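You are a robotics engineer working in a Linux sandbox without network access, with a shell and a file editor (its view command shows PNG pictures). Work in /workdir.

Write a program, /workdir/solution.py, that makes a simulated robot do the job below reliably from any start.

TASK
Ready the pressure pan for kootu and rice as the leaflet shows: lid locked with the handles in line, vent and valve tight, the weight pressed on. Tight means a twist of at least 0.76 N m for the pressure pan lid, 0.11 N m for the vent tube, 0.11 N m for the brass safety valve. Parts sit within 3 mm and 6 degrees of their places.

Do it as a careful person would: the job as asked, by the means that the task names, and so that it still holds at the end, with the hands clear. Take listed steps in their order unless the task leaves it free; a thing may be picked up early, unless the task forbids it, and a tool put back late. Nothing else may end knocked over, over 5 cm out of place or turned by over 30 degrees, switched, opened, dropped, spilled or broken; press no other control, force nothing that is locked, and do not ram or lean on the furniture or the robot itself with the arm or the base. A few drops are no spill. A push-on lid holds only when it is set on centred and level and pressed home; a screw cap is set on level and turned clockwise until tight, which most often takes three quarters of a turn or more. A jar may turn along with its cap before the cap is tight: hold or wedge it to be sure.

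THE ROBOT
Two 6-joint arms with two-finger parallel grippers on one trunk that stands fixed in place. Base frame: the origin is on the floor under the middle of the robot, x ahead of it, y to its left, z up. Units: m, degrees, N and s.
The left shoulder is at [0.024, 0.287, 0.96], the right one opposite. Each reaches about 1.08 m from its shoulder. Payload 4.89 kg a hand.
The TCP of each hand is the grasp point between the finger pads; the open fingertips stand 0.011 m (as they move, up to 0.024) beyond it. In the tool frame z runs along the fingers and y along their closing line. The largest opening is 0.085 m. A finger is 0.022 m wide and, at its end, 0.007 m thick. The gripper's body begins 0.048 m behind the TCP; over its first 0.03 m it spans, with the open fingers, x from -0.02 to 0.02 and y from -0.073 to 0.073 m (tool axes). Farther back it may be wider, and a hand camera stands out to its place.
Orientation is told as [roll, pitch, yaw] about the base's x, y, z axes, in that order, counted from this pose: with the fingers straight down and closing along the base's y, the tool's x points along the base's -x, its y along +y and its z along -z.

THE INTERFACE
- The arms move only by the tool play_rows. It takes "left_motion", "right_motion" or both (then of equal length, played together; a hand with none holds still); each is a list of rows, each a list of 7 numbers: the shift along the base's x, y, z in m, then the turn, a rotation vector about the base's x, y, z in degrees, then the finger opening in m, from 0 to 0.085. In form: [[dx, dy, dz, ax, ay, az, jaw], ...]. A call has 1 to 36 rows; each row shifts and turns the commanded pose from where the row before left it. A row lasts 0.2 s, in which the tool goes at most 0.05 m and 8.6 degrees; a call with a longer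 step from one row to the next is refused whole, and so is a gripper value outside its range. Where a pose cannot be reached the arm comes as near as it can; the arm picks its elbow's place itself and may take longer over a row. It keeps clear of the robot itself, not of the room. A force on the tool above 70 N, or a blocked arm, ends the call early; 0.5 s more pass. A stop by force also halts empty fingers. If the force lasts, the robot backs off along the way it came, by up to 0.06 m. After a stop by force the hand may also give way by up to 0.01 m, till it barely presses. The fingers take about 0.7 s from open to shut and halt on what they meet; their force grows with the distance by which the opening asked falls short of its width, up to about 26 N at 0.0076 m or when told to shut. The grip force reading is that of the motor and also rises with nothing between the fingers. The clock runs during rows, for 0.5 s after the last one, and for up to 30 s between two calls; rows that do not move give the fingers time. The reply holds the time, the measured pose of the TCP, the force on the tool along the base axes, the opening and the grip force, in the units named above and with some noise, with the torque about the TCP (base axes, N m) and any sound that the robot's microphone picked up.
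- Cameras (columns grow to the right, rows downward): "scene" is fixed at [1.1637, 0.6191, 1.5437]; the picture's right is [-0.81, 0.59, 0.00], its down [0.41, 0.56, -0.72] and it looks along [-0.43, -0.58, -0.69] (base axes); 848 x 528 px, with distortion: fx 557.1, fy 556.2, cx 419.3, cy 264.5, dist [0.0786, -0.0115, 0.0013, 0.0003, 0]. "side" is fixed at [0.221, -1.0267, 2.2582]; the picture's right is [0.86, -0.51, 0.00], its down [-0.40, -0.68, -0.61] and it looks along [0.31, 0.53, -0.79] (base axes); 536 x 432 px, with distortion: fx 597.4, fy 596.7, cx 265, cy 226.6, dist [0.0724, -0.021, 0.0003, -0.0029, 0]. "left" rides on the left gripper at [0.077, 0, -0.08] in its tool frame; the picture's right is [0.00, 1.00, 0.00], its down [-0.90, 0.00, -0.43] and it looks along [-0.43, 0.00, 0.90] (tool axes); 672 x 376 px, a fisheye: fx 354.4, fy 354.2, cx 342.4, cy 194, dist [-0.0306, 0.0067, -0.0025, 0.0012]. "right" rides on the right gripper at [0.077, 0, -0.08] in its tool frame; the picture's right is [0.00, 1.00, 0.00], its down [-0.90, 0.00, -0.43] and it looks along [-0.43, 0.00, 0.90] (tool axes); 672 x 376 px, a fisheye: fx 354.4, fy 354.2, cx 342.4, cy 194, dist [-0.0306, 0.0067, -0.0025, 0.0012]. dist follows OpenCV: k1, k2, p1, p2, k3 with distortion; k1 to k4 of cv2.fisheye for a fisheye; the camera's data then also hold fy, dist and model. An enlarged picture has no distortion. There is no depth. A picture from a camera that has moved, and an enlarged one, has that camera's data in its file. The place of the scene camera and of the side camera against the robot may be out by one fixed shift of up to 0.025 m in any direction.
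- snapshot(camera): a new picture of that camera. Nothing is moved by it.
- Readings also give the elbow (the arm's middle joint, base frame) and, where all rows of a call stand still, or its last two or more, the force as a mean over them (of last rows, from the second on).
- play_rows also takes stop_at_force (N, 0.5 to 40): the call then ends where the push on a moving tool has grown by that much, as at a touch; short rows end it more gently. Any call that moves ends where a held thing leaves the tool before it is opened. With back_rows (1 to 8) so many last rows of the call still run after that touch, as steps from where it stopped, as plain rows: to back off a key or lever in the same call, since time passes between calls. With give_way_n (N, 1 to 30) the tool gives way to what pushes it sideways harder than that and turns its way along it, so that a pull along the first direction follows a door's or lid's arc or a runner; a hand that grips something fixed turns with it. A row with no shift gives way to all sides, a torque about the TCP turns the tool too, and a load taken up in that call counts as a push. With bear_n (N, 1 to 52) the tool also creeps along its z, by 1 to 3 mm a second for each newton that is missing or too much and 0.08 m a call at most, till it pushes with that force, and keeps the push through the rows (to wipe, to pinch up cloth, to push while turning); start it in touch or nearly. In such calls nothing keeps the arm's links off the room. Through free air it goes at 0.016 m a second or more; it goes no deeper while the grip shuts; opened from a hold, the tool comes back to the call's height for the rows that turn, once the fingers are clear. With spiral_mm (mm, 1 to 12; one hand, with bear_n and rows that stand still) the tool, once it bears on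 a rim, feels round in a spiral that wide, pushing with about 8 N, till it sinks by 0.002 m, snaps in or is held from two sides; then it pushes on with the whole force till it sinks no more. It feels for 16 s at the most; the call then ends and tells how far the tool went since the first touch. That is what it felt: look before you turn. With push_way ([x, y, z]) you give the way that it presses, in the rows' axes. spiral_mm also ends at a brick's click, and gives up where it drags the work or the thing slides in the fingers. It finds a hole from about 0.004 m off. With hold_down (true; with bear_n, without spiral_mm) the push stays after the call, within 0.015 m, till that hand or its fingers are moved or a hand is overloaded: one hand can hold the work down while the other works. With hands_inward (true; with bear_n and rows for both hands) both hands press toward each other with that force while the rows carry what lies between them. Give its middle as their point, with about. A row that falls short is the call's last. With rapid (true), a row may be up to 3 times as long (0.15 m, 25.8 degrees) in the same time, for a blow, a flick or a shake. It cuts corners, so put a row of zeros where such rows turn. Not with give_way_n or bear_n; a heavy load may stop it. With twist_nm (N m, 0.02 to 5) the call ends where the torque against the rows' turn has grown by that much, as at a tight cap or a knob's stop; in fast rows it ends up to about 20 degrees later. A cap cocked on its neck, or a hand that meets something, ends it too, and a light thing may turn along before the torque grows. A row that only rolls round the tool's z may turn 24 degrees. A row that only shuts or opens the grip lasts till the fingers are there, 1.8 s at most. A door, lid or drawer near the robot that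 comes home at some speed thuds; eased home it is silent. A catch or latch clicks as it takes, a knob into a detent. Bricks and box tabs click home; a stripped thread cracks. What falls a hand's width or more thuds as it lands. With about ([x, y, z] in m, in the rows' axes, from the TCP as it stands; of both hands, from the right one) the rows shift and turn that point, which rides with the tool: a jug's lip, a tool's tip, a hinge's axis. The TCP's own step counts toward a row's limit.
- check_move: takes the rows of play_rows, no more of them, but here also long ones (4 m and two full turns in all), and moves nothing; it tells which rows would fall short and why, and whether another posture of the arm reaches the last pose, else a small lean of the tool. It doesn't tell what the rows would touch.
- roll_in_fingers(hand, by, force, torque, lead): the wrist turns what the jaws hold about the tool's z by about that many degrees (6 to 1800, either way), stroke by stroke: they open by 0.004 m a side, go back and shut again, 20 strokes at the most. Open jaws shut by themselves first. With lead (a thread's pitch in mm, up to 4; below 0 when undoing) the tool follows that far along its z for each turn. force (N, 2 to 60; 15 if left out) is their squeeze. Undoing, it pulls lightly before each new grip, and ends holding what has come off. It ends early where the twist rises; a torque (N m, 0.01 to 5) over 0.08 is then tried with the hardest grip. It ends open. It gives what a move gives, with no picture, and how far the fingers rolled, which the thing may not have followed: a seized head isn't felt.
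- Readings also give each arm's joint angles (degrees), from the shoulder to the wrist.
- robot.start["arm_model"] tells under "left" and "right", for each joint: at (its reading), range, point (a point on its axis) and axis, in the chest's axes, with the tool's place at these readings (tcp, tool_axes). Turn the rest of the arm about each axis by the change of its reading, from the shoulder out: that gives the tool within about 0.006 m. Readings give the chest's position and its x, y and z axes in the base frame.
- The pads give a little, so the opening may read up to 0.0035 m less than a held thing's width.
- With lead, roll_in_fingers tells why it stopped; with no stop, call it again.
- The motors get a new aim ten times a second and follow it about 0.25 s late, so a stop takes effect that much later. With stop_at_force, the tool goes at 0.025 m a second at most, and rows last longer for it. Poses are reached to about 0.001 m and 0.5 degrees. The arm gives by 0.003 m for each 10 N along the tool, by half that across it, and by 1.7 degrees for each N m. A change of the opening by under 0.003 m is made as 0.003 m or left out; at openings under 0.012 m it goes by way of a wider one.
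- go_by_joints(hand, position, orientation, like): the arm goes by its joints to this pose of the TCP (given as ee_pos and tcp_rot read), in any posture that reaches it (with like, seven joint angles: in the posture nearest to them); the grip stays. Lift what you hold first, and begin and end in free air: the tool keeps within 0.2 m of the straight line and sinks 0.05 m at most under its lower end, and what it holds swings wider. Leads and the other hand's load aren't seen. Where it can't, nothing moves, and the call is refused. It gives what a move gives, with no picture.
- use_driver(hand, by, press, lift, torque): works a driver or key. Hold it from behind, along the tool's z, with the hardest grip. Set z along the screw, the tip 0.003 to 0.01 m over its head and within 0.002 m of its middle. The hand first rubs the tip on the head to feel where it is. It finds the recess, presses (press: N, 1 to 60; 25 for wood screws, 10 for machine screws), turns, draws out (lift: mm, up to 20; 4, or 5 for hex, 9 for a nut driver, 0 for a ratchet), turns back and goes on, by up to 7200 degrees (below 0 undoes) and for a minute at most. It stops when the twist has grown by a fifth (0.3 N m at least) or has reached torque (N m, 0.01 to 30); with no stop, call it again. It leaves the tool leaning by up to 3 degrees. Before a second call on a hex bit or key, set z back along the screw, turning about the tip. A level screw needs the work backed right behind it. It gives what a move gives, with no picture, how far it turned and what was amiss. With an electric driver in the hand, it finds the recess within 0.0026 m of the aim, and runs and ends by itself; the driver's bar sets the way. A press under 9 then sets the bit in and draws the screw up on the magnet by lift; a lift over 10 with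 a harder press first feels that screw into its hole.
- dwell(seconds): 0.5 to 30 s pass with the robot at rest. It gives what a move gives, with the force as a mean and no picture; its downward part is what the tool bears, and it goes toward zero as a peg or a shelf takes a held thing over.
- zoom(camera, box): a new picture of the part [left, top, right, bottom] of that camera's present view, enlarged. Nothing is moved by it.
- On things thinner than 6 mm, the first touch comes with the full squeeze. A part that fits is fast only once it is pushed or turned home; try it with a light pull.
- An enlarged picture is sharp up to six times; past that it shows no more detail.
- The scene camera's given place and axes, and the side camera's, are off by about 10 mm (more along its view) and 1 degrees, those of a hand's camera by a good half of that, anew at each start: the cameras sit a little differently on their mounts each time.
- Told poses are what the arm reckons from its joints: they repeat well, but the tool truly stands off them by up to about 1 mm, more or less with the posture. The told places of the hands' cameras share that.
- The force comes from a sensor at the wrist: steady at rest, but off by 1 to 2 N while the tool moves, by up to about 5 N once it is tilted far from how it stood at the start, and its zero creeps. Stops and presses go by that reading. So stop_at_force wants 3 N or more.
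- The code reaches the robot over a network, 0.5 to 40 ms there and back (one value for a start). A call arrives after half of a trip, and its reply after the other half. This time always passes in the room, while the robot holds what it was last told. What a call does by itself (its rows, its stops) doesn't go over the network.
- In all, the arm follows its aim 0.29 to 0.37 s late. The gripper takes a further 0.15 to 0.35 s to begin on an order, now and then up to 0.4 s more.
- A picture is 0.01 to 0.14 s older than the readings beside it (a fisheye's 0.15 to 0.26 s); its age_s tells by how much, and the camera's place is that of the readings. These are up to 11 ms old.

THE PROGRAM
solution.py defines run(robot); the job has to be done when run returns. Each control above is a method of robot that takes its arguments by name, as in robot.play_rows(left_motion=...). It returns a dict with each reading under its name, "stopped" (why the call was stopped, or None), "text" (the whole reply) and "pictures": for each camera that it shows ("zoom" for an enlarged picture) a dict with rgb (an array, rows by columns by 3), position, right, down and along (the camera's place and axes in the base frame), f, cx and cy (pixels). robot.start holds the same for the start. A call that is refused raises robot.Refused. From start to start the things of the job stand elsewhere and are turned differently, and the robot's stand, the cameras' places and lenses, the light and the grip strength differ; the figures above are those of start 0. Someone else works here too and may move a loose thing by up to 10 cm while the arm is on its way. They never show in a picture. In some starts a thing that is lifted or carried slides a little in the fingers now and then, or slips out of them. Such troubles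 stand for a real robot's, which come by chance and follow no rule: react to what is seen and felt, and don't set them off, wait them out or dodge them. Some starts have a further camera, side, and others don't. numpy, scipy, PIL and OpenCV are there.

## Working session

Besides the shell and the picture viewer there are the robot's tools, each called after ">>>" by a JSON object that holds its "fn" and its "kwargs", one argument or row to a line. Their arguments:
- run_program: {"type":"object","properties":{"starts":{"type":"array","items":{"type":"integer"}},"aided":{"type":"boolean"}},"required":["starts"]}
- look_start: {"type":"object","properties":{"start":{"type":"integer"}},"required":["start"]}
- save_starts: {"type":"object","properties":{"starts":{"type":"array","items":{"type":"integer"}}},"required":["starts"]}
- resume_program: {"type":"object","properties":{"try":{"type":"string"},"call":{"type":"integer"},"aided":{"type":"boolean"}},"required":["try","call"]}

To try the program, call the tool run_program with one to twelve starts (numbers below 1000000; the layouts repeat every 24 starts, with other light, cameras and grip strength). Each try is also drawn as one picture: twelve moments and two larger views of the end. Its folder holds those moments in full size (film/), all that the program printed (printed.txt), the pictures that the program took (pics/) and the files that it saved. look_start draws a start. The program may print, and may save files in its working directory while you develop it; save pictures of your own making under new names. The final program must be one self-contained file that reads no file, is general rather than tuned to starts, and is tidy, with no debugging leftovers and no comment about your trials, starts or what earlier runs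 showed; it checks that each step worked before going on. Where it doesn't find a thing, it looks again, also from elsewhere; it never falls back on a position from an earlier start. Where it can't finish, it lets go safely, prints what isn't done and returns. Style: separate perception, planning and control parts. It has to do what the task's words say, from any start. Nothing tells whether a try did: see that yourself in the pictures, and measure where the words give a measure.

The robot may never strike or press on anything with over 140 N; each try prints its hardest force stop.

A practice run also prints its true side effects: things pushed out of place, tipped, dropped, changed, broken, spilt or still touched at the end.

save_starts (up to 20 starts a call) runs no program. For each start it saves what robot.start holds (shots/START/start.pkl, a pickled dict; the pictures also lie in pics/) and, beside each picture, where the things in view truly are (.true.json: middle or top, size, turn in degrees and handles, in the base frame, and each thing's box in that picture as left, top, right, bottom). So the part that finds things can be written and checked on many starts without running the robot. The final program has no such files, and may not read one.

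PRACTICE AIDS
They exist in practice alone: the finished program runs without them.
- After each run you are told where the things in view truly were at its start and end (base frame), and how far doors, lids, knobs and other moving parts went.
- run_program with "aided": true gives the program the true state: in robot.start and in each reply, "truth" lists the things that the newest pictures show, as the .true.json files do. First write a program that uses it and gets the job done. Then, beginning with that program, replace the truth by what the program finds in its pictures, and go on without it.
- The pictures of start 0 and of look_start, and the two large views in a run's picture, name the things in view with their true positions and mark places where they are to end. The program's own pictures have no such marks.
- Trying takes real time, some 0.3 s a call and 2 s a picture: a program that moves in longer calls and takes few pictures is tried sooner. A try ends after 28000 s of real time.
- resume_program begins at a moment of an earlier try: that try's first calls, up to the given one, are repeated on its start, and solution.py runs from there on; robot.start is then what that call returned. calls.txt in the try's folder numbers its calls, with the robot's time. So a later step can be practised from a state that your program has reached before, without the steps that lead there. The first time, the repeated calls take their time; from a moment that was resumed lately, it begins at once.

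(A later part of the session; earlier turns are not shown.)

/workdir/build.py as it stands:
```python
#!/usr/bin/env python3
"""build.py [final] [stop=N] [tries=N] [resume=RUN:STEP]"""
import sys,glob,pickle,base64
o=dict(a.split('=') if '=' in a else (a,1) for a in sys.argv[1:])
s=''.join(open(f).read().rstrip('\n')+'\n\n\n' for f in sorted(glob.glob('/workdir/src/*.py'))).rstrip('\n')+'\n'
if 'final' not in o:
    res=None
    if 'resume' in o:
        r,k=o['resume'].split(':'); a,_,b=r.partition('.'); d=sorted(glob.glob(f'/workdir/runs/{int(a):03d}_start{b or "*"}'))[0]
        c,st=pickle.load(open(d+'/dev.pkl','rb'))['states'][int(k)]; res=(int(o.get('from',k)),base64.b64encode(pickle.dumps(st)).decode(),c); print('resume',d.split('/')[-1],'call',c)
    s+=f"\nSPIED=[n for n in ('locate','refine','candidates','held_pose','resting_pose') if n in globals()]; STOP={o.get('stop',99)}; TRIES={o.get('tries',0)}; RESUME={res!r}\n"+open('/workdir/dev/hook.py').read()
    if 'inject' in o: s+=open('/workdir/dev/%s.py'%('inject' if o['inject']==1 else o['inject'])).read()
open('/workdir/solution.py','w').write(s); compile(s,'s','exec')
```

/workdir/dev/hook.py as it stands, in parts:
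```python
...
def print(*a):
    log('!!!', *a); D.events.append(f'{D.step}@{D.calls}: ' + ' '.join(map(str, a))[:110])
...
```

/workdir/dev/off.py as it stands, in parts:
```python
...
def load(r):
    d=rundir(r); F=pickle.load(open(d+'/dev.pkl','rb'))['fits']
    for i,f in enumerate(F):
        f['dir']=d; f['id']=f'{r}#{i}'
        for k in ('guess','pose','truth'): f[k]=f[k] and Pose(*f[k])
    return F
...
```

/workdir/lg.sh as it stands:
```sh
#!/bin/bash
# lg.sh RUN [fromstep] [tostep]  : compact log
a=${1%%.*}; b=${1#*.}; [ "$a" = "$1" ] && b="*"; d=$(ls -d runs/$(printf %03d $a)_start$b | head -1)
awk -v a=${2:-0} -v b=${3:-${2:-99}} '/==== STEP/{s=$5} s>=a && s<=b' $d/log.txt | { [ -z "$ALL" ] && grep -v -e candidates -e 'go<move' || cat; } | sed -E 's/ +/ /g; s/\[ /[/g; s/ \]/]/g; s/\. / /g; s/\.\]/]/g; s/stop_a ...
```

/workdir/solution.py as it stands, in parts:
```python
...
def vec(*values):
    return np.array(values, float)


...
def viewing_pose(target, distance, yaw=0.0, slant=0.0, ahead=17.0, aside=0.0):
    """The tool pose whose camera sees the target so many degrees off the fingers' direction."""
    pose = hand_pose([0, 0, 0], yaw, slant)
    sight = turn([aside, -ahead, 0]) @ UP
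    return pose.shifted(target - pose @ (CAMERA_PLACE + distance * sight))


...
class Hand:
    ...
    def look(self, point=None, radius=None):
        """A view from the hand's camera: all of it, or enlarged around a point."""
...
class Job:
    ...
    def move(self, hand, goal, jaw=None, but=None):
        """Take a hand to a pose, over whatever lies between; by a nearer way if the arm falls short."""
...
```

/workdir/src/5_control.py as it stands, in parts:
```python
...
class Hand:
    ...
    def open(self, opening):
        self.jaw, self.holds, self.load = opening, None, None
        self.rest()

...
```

>>> {"fn": "run_program", "kwargs": {
  "starts": [420,421,422,423,424,425,426,427,428,429,430,431]
}}

```text
start 420: the program ran to its end; ended at 817 s after 316 calls; force stops 0; side effects: none; picture: runs/043_start420/film.png
truly, at the start (base frame, m): pressure pan middle [0.806, 0.11, 0.796], turned 179.0 degrees; lifting trivet middle [0.707, -0.133, 0.794], turned -90.0 degrees; rice pan middle [0.698, -0.331, 0.766], turned -90.0 degrees; cabbage pan middle [0.88, -0.15, 0.766], turned -90.0 degrees; flat pan cover middle [0.871, -0.33, 0.755], turned -90.0 degrees; red washer middle [0.688, 0.564, 0.754], turned -91.0 degrees; black washer middle [0.686, 0.424, 0.754], turned -91.0 degrees; pressure pan lid middle [0.846, 0.422, 0.769], turned -91.0 degrees; vent tube middle [0.687, 0.494, 0.765], turned -91.0 degrees; brass safety valve middle [0.685, 0.354, 0.752], turned -91.0 degrees; small whistle weight middle [0.684, 0.284, 0.767], turned -91.0 degrees; teal tray middle [0.786, -0.231, 0.746], turned -90.0 degrees; teal tray middle [0.796, 0.422, 0.748], turned -91.0 degrees
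truly, at the end (base frame, m): pressure pan middle [0.801, 0.105, 0.796], turned 179.0 degrees; lifting trivet middle [0.869, 0.104, 0.795], turned -1.0 degrees; rice pan middle [0.868, 0.104, 0.774], turned -92.0 degrees; cabbage pan middle [0.869, 0.105, 0.813], turned -91.0 degrees; flat pan cover middle [0.868, 0.106, 0.841], turned -91.0 degrees; red washer middle [0.868, 0.104, 0.884], turned 6.0 degrees; black washer middle [0.918, 0.103, 0.883], turned -38.0 degrees; pressure pan lid middle [0.803, 0.105, 0.87], turned 179.0 degrees; vent tube middle [0.868, 0.104, 0.906], turned -38.0 degrees; brass safety valve middle [0.918, 0.103, 0.892], turned -86.0 degrees; small whistle weight middle [0.868, 0.104, 0.928], turned -37.0 degrees
9@206: The lid is locked with 1.34 N m, 1.5 degrees off the line.
11@247: The vent tube is down on its washer and holds 0.18 N m.
13@289: The safety valve is down on its washer and holds 0.18 N m.
15@316: The pressure pan is ready. | calls 316 pics 84 2373s

start 421: the program ran to its end; ended at 810 s after 315 calls; force stops 0; side effects: none; picture: runs/043_start421/film.png
truly, at the start (base frame, m): pressure pan middle [0.862, 0.0, 0.796], turned -180.0 degrees; lifting trivet middle [0.77, -0.216, 0.794], turned -89.0 degrees; rice pan middle [0.765, -0.414, 0.766], turned -89.0 degrees; cabbage pan middle [0.943, -0.23, 0.766], turned -89.0 degrees; flat pan cover middle [0.938, -0.41, 0.755], turned -89.0 degrees; red washer middle [0.731, 0.47, 0.754], turned -89.0 degrees; black washer middle [0.733, 0.33, 0.754], turned -89.0 degrees; pressure pan lid middle [0.893, 0.333, 0.769], turned -89.0 degrees; vent tube middle [0.732, 0.4, 0.765], turned -89.0 degrees; brass safety valve middle [0.734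, 0.26, 0.752], turned -89.0 degrees; small whistle weight middle [0.735, 0.19, 0.767], turned -89.0 degrees; teal tray middle [0.843, 0.331, 0.748], turned -89.0 degrees
truly, at the end (base frame, m): pressure pan middle [0.862, 0.004, 0.796], turned 179.0 degrees; lifting trivet middle [0.928, 0.003, 0.795], turned -1.0 degrees; rice pan middle [0.929, 0.003, 0.774], turned -90.0 degrees; cabbage pan middle [0.929, 0.004, 0.813], turned -89.0 degrees; flat pan cover middle [0.928, 0.004, 0.841], turned -90.0 degrees; red washer middle [0.928, 0.003, 0.884], turned -78.0 degrees; black washer middle [0.978, 0.0, 0.883], turned -33.0 degrees; pressure pan lid middle [0.864, 0.007, 0.87], turned 177.0 degrees; vent tube middle [0.928, 0.003, 0.906], turned -35.0 degrees; brass safety valve middle [0.978, 0.0, 0.892], turned -88.0 degrees; small whistle weight middle [0.928, 0.003, 0.928], turned 11.0 degrees
9@209: The lid is locked with 1.32 N m, -1.7 degrees off the line.
11@249: The vent tube is down on its washer and holds 0.18 N m.
13@288: The safety valve is down on its washer and holds 0.18 N m.
15@315: The pressure pan is ready. | calls 315 pics 82 2224s

start 422: the program ran to its end; ended at 771 s after 296 calls; force stops 0; side effects: none; picture: runs/043_start422/film.png
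truly, at the start (base frame, m): pressure pan middle [0.805, 0.102, 0.796], turned 177.0 degrees; lifting trivet middle [0.719, -0.12, 0.794], turned -92.0 degrees; rice pan middle [0.702, -0.318, 0.766], turned -92.0 degrees; cabbage pan middle [0.891, -0.145, 0.766], turned -92.0 degrees; flat pan cover middle [0.874, -0.324, 0.755], turned -92.0 degrees; red washer middle [0.694, 0.578, 0.754], turned -93.0 degrees; black washer middle [0.687, 0.438, 0.754], turned -93.0 degrees; pressure pan lid middle [0.847, 0.431, 0.769], turned -93.0 degrees; vent tube middle [0.69, 0.508, 0.765], turned -93.0 degrees; brass safety valve middle [0.684, 0.368, 0.752], turned -93.0 degrees; small whistle weight middle [0.68, 0.298, 0.767], turned -93.0 degrees; teal tray middle [0.797, 0.433, 0.748], turned -93.0 degrees; teal tray middle [0.793, -0.221, 0.746], turned -92.0 degrees
truly, at the end (base frame, m): pressure pan middle [0.805, 0.101, 0.796], turned 176.0 degrees; lifting trivet middle [0.87, 0.097, 0.795], turned 175.0 degrees; rice pan middle [0.87, 0.096, 0.774], turned -96.0 degrees; cabbage pan middle [0.869, 0.096, 0.813], turned -97.0 degrees; flat pan cover middle [0.87, 0.097, 0.841], turned -97.0 degrees; red washer middle [0.871, 0.097, 0.884], turned -84.0 degrees; black washer middle [0.921, 0.091, 0.883], turned -57.0 degrees; pressure pan lid middle [0.807, 0.103, 0.87], turned 174.0 degrees; vent tube middle [0.871, 0.097, 0.906], turned -37.0 degrees; brass safety valve middle [0.921, 0.092, 0.892], turned -91.0 degrees; small whistle weight middle [0.871, 0.097, 0.928], turned -42.0 degrees
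9@192: The lid is locked with 1.32 N m, -0.6 degrees off the line.
11@229: The vent tube is down on its washer and holds 0.18 N m.
13@270: The safety valve is down on its washer and holds 0.18 N m.
15@296: The pressure pan is ready. | calls 296 pics 79 2304s

start 423: the program ran to its end; ended at 762 s after 303 calls; force stops 0; side effects: none; picture: runs/043_start423/film.png
truly, at the start (base frame, m): pressure pan middle [0.762, -0.05, 0.796], turned -180.0 degrees; lifting trivet middle [0.661, -0.272, 0.794], turned -89.0 degrees; rice pan middle [0.655, -0.47, 0.766], turned -89.0 degrees; cabbage pan middle [0.834, -0.287, 0.766], turned -89.0 degrees; flat pan cover middle [0.828, -0.467, 0.755], turned -89.0 degrees; red washer middle [0.641, 0.411, 0.754], turned -89.0 degrees; black washer middle [0.644, 0.271, 0.754], turned -89.0 degrees; pressure pan lid middle [0.804, 0.275, 0.769], turned -89.0 degrees; vent tube middle [0.642, 0.341, 0.765], turned -89.0 degrees; brass safety valve middle [0.645, 0.201, 0.752], turned -89.0 degrees; small whistle weight middle [0.647, 0.131, 0.767], turned -89.0 degrees; teal tray middle [0.754, 0.273, 0.748], turned -89.0 degrees; teal tray middle [0.741, -0.368, 0.746], turned -89.0 degrees
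truly, at the end (base frame, m): pressure pan middle [0.761, -0.045, 0.796], turned 180.0 degrees; lifting trivet middle [0.828, -0.046, 0.795], turned 0.0 degrees; rice pan middle [0.828, -0.045, 0.774], turned -91.0 degrees; cabbage pan middle [0.829, -0.044, 0.813], turned -90.0 degrees; flat pan cover middle [0.829, -0.044, 0.841], turned -90.0 degrees; red washer middle [0.828, -0.045, 0.884], turned -78.0 degrees; black washer middle [0.878, -0.045, 0.883], turned -32.0 degrees; pressure pan lid middle [0.763, -0.045, 0.87], turned -180.0 degrees; vent tube middle [0.828, -0.045, 0.906], turned -43.0 degrees; brass safety valve middle [0.878, -0.045, 0.892], turned -83.0 degrees; small whistle weight middle [0.828, -0.045, 0.928], turned -33.0 degrees; teal tray middle [0.741, -0.368, 0.746], turned -89.0 degrees
9@186: The lid is locked with 1.47 N m, 1.8 degrees off the line.
11@232: The vent tube is down on its washer and holds 0.18 N m.
13@277: The safety valve is down on its washer and holds 0.18 N m.
15@303: The pressure pan is ready. | calls 303 pics 77 2275s

start 424: the program ran to its end; ended at 818 s after 312 calls; force stops 0; side effects: none; picture: runs/043_start424/film.png
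truly, at the start (base frame, m): pressure pan middle [0.85, 0.001, 0.796], turned -179.0 degrees; lifting trivet middle [0.772, -0.22, 0.794], turned -89.0 degrees; rice pan middle [0.766, -0.418, 0.766], turned -89.0 degrees; cabbage pan middle [0.945, -0.234, 0.766], turned -89.0 degrees; flat pan cover middle [0.939, -0.414, 0.755], turned -89.0 degrees; red washer middle [0.737, 0.455, 0.754], turned -90.0 degrees; black washer middle [0.737, 0.315, 0.754], turned -90.0 degrees; pressure pan lid middle [0.897, 0.316, 0.769], turned -90.0 degrees; vent tube middle [0.737, 0.385, 0.765], turned -90.0 degrees; brass safety valve middle [0.737, 0.245, 0.752], turned -90.0 degrees; small whistle weight middle [0.737, 0.175, 0.767], turned -90.0 degrees; teal tray middle [0.847, 0.315, 0.748], turned -90.0 degrees; teal tray middle [0.852, -0.316, 0.746], turned -89.0 degrees
truly, at the end (base frame, m): pressure pan middle [0.849, 0.004, 0.796], turned -179.0 degrees; lifting trivet middle [0.916, 0.005, 0.795], turned 0.0 degrees; rice pan middle [0.916, 0.004, 0.774], turned -89.0 degrees; cabbage pan middle [0.915, 0.005, 0.813], turned -87.0 degrees; flat pan cover middle [0.915, 0.004, 0.841], turned -89.0 degrees; red washer middle [0.916, 0.005, 0.884], turned -80.0 degrees; black washer middle [0.966, 0.005, 0.883], turned -36.0 degrees; pressure pan lid middle [0.851, 0.004, 0.87], turned -179.0 degrees; vent tube middle [0.916, 0.005, 0.906], turned -36.0 degrees; brass safety valve middle [0.966, 0.005, 0.892], turned -103.0 degrees; small whistle weight middle [0.916, 0.005, 0.928], turned 26.0 degrees
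9@203: The lid is locked with 1.53 N m, 1.9 degrees off the line.
11@241: The vent tube is down on its washer and holds 0.18 N m.
13@283: The safety valve is down on its washer and holds 0.18 N m.
15@312: The pressure pan is ready. | calls 312 pics 82 2248s

start 425: the program ran to its end; ended at 751 s after 299 calls; force stops 0; side effects: none; picture: runs/043_start425/film.png
truly, at the start (base frame, m): pressure pan middle [0.799, 0.044, 0.796], turned -177.0 degrees; lifting trivet middle [0.714, -0.189, 0.794], turned -87.0 degrees; rice pan middle [0.715, -0.387, 0.766], turned -87.0 degrees; cabbage pan middle [0.888, -0.198, 0.766], turned -87.0 degrees; flat pan cover middle [0.887, -0.378, 0.755], turned -87.0 degrees; red washer middle [0.688, 0.502, 0.754], turned -88.0 degrees; black washer middle [0.693, 0.362, 0.754], turned -88.0 degrees; pressure pan lid middle [0.853, 0.368, 0.769], turned -88.0 degrees; vent tube middle [0.691, 0.432, 0.765], turned -88.0 degrees; brass safety valve middle [0.695, 0.292, 0.752], turned -88.0 degrees; small whistle weight middle [0.698, 0.222, 0.767], turned -88.0 degrees; teal tray middle [0.797, -0.283, 0.746], turned -87.0 degrees; teal tray middle [0.803, 0.366, 0.748], turned -88.0 degrees
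truly, at the end (base frame, m): pressure pan middle [0.799, 0.047, 0.796], turned -178.0 degrees; lifting trivet middle [0.866, 0.048, 0.795], turned 2.0 degrees; rice pan middle [0.866, 0.046, 0.774], turned -87.0 degrees; cabbage pan middle [0.866, 0.047, 0.813], turned -86.0 degrees; flat pan cover middle [0.866, 0.049, 0.841], turned -86.0 degrees; red washer middle [0.865, 0.049, 0.884], turned -101.0 degrees; black washer middle [0.915, 0.049, 0.883], turned -77.0 degrees; pressure pan lid middle [0.801, 0.047, 0.87], turned -179.0 degrees; vent tube middle [0.865, 0.048, 0.906], turned -45.0 degrees; brass safety valve middle [0.915, 0.049, 0.892], turned 5.0 degrees; small whistle weight middle [0.865, 0.048, 0.928], turned -33.0 degrees
9@186: The lid is locked with 1.38 N m, 0.3 degrees off the line.
11@227: The vent tube is down on its washer and holds 0.18 N m.
13@271: The safety valve is down on its washer and holds 0.18 N m.
15@299: The pressure pan is ready. | calls 299 pics 77 2267s

start 426: the program ran to its end; ended at 762 s after 293 calls; force stops 0; side effects: none; picture: runs/043_start426/film.png
truly, at the start (base frame, m): pressure pan middle [0.759, -0.017, 0.796], turned 178.0 degrees; lifting trivet middle [0.653, -0.233, 0.794], turned -89.0 degrees; rice pan middle [0.647, -0.431, 0.766], turned -89.0 degrees; cabbage pan middle [0.827, -0.248, 0.766], turned -89.0 degrees; flat pan cover middle [0.82, -0.428, 0.755], turned -89.0 degrees; red washer middle [0.638, 0.446, 0.754], turned -90.0 degrees; black washer middle [0.638, 0.306, 0.754], turned -90.0 degrees; pressure pan lid middle [0.798, 0.306, 0.769], turned -90.0 degrees; vent tube middle [0.638, 0.376, 0.765], turned -90.0 degrees; brass safety valve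 middle [0.638, 0.236, 0.752], turned -90.0 degrees; small whistle weight middle [0.638, 0.166, 0.767], turned -90.0 degrees; teal tray middle [0.748, 0.306, 0.748], turned -90.0 degrees; teal tray middle [0.733, -0.33, 0.746], turned -89.0 degrees
truly, at the end (base frame, m): pressure pan middle [0.757, -0.011, 0.796], turned 177.0 degrees; lifting trivet middle [0.824, -0.014, 0.795], turned -3.0 degrees; rice pan middle [0.825, -0.015, 0.774], turned -92.0 degrees; cabbage pan middle [0.825, -0.015, 0.813], turned -93.0 degrees; flat pan cover middle [0.825, -0.014, 0.841], turned -92.0 degrees; red washer middle [0.823, -0.013, 0.884], turned -79.0 degrees; black washer middle [0.873, -0.016, 0.883], turned -34.0 degrees; pressure pan lid middle [0.759, -0.011, 0.87], turned 177.0 degrees; vent tube middle [0.823, -0.014, 0.906], turned -36.0 degrees; brass safety valve middle [0.873, -0.016, 0.892], turned 23.0 degrees; small whistle weight middle [0.823, -0.014, 0.928], turned -35.0 degrees; teal tray middle [0.733, -0.33, 0.746], turned -89.0 degrees; teal tray middle [0.748, 0.306, 0.748], turned -90.0 degrees
9@186: The lid is locked with 1.43 N m, 1.3 degrees off the line.
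11@226: The vent tube is down on its washer and holds 0.18 N m.
13@267: The safety valve is down on its washer and holds 0.18 N m.
15@293: The pressure pan is ready. | calls 293 pics 77 2244s

start 427: the program ran to its end; ended at 793 s after 302 calls; force stops 0; side effects: none; picture: runs/043_start427/film.png
truly, at the start (base frame, m): pressure pan middle [0.797, 0.007, 0.796], turned 176.0 degrees; lifting trivet middle [0.713, -0.223, 0.794], turned -89.0 degrees; rice pan middle [0.706, -0.421, 0.766], turned -89.0 degrees; cabbage pan middle [0.886, -0.238, 0.766], turned -89.0 degrees; flat pan cover middle [0.879, -0.419, 0.755], turned -89.0 degrees; red washer middle [0.676, 0.466, 0.754], turned -87.0 degrees; black washer middle [0.683, 0.326, 0.754], turned -87.0 degrees; pressure pan lid middle [0.842, 0.334, 0.769], turned -87.0 degrees; vent tube middle [0.679, 0.396, 0.765], turned -87.0 degrees; brass safety valve middle [0.686, 0.256, 0.752], turned -87.0 degrees; small whistle weight middle [0.689, 0.186, 0.767], turned -87.0 degrees; teal tray middle [0.792, 0.331, 0.748], turned -87.0 degrees
truly, at the end (base frame, m): pressure pan middle [0.79, 0.013, 0.796], turned 175.0 degrees; lifting trivet middle [0.856, 0.007, 0.795], turned -6.0 degrees; rice pan middle [0.857, 0.005, 0.774], turned -95.0 degrees; cabbage pan middle [0.857, 0.006, 0.813], turned -95.0 degrees; flat pan cover middle [0.856, 0.007, 0.841], turned -96.0 degrees; red washer middle [0.857, 0.007, 0.884], turned 13.0 degrees; black washer middle [0.906, 0.0, 0.883], turned -32.0 degrees; pressure pan lid middle [0.792, 0.014, 0.87], turned 173.0 degrees; vent tube middle [0.856, 0.007, 0.906], turned -37.0 degrees; brass safety valve middle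 [0.906, 0.001, 0.892], turned -45.0 degrees; small whistle weight middle [0.856, 0.007, 0.928], turned -32.0 degrees
9@191: The lid is locked with 1.49 N m, -0.3 degrees off the line.
11@231: The vent tube is down on its washer and holds 0.18 N m.
13@275: The safety valve is down on its washer and holds 0.18 N m.
15@302: The pressure pan is ready. | calls 302 pics 77 2287s

start 428: the program ran to its end; ended at 828 s after 333 calls; force stops 0; side effects: none; picture: runs/043_start428/film.png
truly, at the start (base frame, m): pressure pan middle [0.807, 0.044, 0.796], turned 179.0 degrees; lifting trivet middle [0.725, -0.172, 0.794], turned -93.0 degrees; rice pan middle [0.704, -0.369, 0.766], turned -93.0 degrees; cabbage pan middle [0.897, -0.2, 0.766], turned -93.0 degrees; flat pan cover middle [0.877, -0.379, 0.755], turned -93.0 degrees; red washer middle [0.687, 0.505, 0.754], turned -90.0 degrees; black washer middle [0.687, 0.365, 0.754], turned -90.0 degrees; pressure pan lid middle [0.847, 0.366, 0.769], turned -90.0 degrees; vent tube middle [0.687, 0.435, 0.765], turned -90.0 degrees; brass safety valve middle [0.687, 0.295, 0.752], turned -90.0 degrees; small whistle weight middle [0.687, 0.225, 0.767], turned -90.0 degrees; teal tray middle [0.797, 0.365, 0.748], turned -90.0 degrees; teal tray middle [0.797, -0.274, 0.746], turned -93.0 degrees
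truly, at the end (base frame, m): pressure pan middle [0.803, 0.047, 0.796], turned 178.0 degrees; lifting trivet middle [0.87, 0.042, 0.795], turned 176.0 degrees; rice pan middle [0.87, 0.044, 0.774], turned -95.0 degrees; cabbage pan middle [0.869, 0.044, 0.813], turned -38.0 degrees; flat pan cover middle [0.869, 0.044, 0.841], turned -96.0 degrees; red washer middle [0.869, 0.044, 0.884], turned -81.0 degrees; black washer middle [0.92, 0.042, 0.883], turned -35.0 degrees; pressure pan lid middle [0.805, 0.046, 0.87], turned 178.0 degrees; vent tube middle [0.87, 0.044, 0.906], turned -24.0 degrees; brass safety valve middle [0.92, 0.042, 0.892], turned -87.0 degrees; small whistle weight middle [0.87, 0.044, 0.928], turned -34.0 degrees
4@88: Trouble: the cabbage pan slipped out of the fingers.
9@220: The lid is locked with 1.47 N m, 1.6 degrees off the line.
11@264: The vent tube is down on its washer and holds 0.18 N m.
13@303: The safety valve is down on its washer and holds 0.18 N m.
15@333: The pressure pan is ready. | calls 333 pics 87 2383s

start 429: the program ran to its end; ended at 791 s after 314 calls; force stops 0; side effects: none; picture: runs/043_start429/film.png
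truly, at the start (base frame, m): pressure pan middle [0.862, 0.0, 0.796], turned -180.0 degrees; lifting trivet middle [0.762, -0.238, 0.794], turned -86.0 degrees; rice pan middle [0.765, -0.436, 0.766], turned -86.0 degrees; cabbage pan middle [0.936, -0.244, 0.766], turned -86.0 degrees; flat pan cover middle [0.938, -0.424, 0.755], turned -86.0 degrees; red washer middle [0.726, 0.462, 0.754], turned -86.0 degrees; black washer middle [0.736, 0.322, 0.754], turned -86.0 degrees; pressure pan lid middle [0.896, 0.334, 0.769], turned -86.0 degrees; vent tube middle [0.731, 0.392, 0.765], turned -86.0 degrees; brass safety valve middle [0.741, 0.252, 0.752], turned -86.0 degrees; small whistle weight middle [0.746, 0.182, 0.767], turned -86.0 degrees; teal tray middle [0.846, 0.33, 0.748], turned -86.0 degrees
truly, at the end (base frame, m): pressure pan middle [0.856, 0.005, 0.796], turned 179.0 degrees; lifting trivet middle [0.923, 0.004, 0.795], turned -1.0 degrees; rice pan middle [0.924, 0.003, 0.774], turned -87.0 degrees; cabbage pan middle [0.923, 0.004, 0.813], turned -86.0 degrees; flat pan cover middle [0.923, 0.004, 0.841], turned -87.0 degrees; red washer middle [0.923, 0.003, 0.884], turned 28.0 degrees; black washer middle [0.973, 0.003, 0.883], turned -73.0 degrees; pressure pan lid middle [0.858, 0.005, 0.87], turned 179.0 degrees; vent tube middle [0.923, 0.004, 0.906], turned -32.0 degrees; brass safety valve middle [0.973, 0.003, 0.892], turned 9.0 degrees; small whistle weight middle [0.923, 0.004, 0.928], turned 30.0 degrees
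9@195: The lid is locked with 1.58 N m, 1.1 degrees off the line.
11@238: The vent tube is down on its washer and holds 0.18 N m.
13@285: The safety valve is down on its washer and holds 0.18 N m.
15@314: The pressure pan is ready. | calls 314 pics 80 2352s

start 430: the program ran to its end; ended at 1149 s after 550 calls; force stops 0; side effects: none; picture: runs/043_start430/film.png
truly, at the start (base frame, m): pressure pan middle [0.857, -0.051, 0.796], turned -180.0 degrees; lifting trivet middle [0.763, -0.283, 0.794], turned -87.0 degrees; rice pan middle [0.763, -0.481, 0.766], turned -87.0 degrees; cabbage pan middle [0.936, -0.292, 0.766], turned -87.0 degrees; flat pan cover middle [0.936, -0.473, 0.755], turned -87.0 degrees; red washer middle [0.734, 0.416, 0.754], turned -90.0 degrees; black washer middle [0.735, 0.276, 0.754], turned -90.0 degrees; pressure pan lid middle [0.895, 0.277, 0.769], turned -90.0 degrees; vent tube middle [0.734, 0.346, 0.765], turned -90.0 degrees; brass safety valve middle [0.735, 0.206, 0.752], turned -90.0 degrees; small whistle weight middle [0.736, 0.136, 0.767], turned -90.0 degrees; teal tray middle [0.846, -0.377, 0.746], turned -87.0 degrees
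truly, at the end (base frame, m): pressure pan middle [0.854, -0.047, 0.796], turned 179.0 degrees; lifting trivet middle [0.921, -0.048, 0.795], turned -1.0 degrees; rice pan middle [0.921, -0.048, 0.774], turned -88.0 degrees; cabbage pan middle [0.922, -0.047, 0.813], turned -86.0 degrees; flat pan cover middle [0.921, -0.047, 0.841], turned -87.0 degrees; red washer middle [0.921, -0.048, 0.884], turned -79.0 degrees; black washer middle [0.97, -0.049, 0.883], turned -34.0 degrees; pressure pan lid middle [0.856, -0.047, 0.87], turned 179.0 degrees; vent tube middle [0.92, -0.048, 0.906], turned -42.0 degrees; brass safety valve middle [0.71, 0.257, 0.752], turned 111.0 degrees; small whistle weight middle [0.736, 0.136, 0.767], turned -90.0 degrees
13@303: Trouble: the safety valve slipped out of the fingers.
13@345: Trouble: the safety valve was not found.
13@384: Trouble: the safety valve was not found.
13@425: Trouble: the safety valve was not found.
13@462: Trouble: the safety valve was not found.
13@501: Trouble: the safety valve was not found.
13@542: Trouble: the safety valve was not found.
13@550: Stopped, since the safety valve was not found. Not done: the safety valve tight; the weight pressed on; the pa | calls 550 pics 205 3350s

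start 431: the program ran to its end; ended at 797 s after 317 calls; force stops 0; side effects: none; picture: runs/043_start431/film.png
truly, at the start (base frame, m): pressure pan middle [0.862, 0.05, 0.796], turned -180.0 degrees; lifting trivet middle [0.774, -0.172, 0.794], turned -89.0 degrees; rice pan middle [0.766, -0.37, 0.766], turned -89.0 degrees; cabbage pan middle [0.947, -0.188, 0.766], turned -89.0 degrees; flat pan cover middle [0.939, -0.368, 0.755], turned -89.0 degrees; red washer middle [0.734, 0.497, 0.754], turned -88.0 degrees; black washer middle [0.738, 0.357, 0.754], turned -88.0 degrees; pressure pan lid middle [0.898, 0.362, 0.769], turned -88.0 degrees; vent tube middle [0.736, 0.427, 0.765], turned -88.0 degrees; brass safety valve middle [0.74, 0.287, 0.752], turned -88.0 degrees; small whistle weight middle [0.742, 0.217, 0.767], turned -88.0 degrees; teal tray middle [0.848, 0.36, 0.748], turned -88.0 degrees; teal tray middle [0.853, -0.269, 0.746], turned -89.0 degrees
truly, at the end (base frame, m): pressure pan middle [0.857, 0.051, 0.796], turned 179.0 degrees; lifting trivet middle [0.925, 0.05, 0.795], turned -2.0 degrees; rice pan middle [0.924, 0.051, 0.774], turned -91.0 degrees; cabbage pan middle [0.924, 0.051, 0.813], turned -77.0 degrees; flat pan cover middle [0.924, 0.05, 0.841], turned -91.0 degrees; red washer middle [0.924, 0.05, 0.884], turned -102.0 degrees; black washer middle [0.974, 0.049, 0.883], turned -33.0 degrees; pressure pan lid middle [0.86, 0.052, 0.87], turned 179.0 degrees; vent tube middle [0.924, 0.05, 0.906], turned -44.0 degrees; brass safety valve middle [0.974, 0.049, 0.892], turned 0.0 degrees; small whistle weight middle [0.924, 0.05, 0.928], turned 11.0 degrees
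9@203: The lid is locked with 1.38 N m, 0.3 degrees off the line.
11@247: The vent tube is down on its washer and holds 0.18 N m.
13@291: The safety valve is down on its washer and holds 0.18 N m.
15@317: The pressure pan is ready. | calls 317 pics 82 2399s
```

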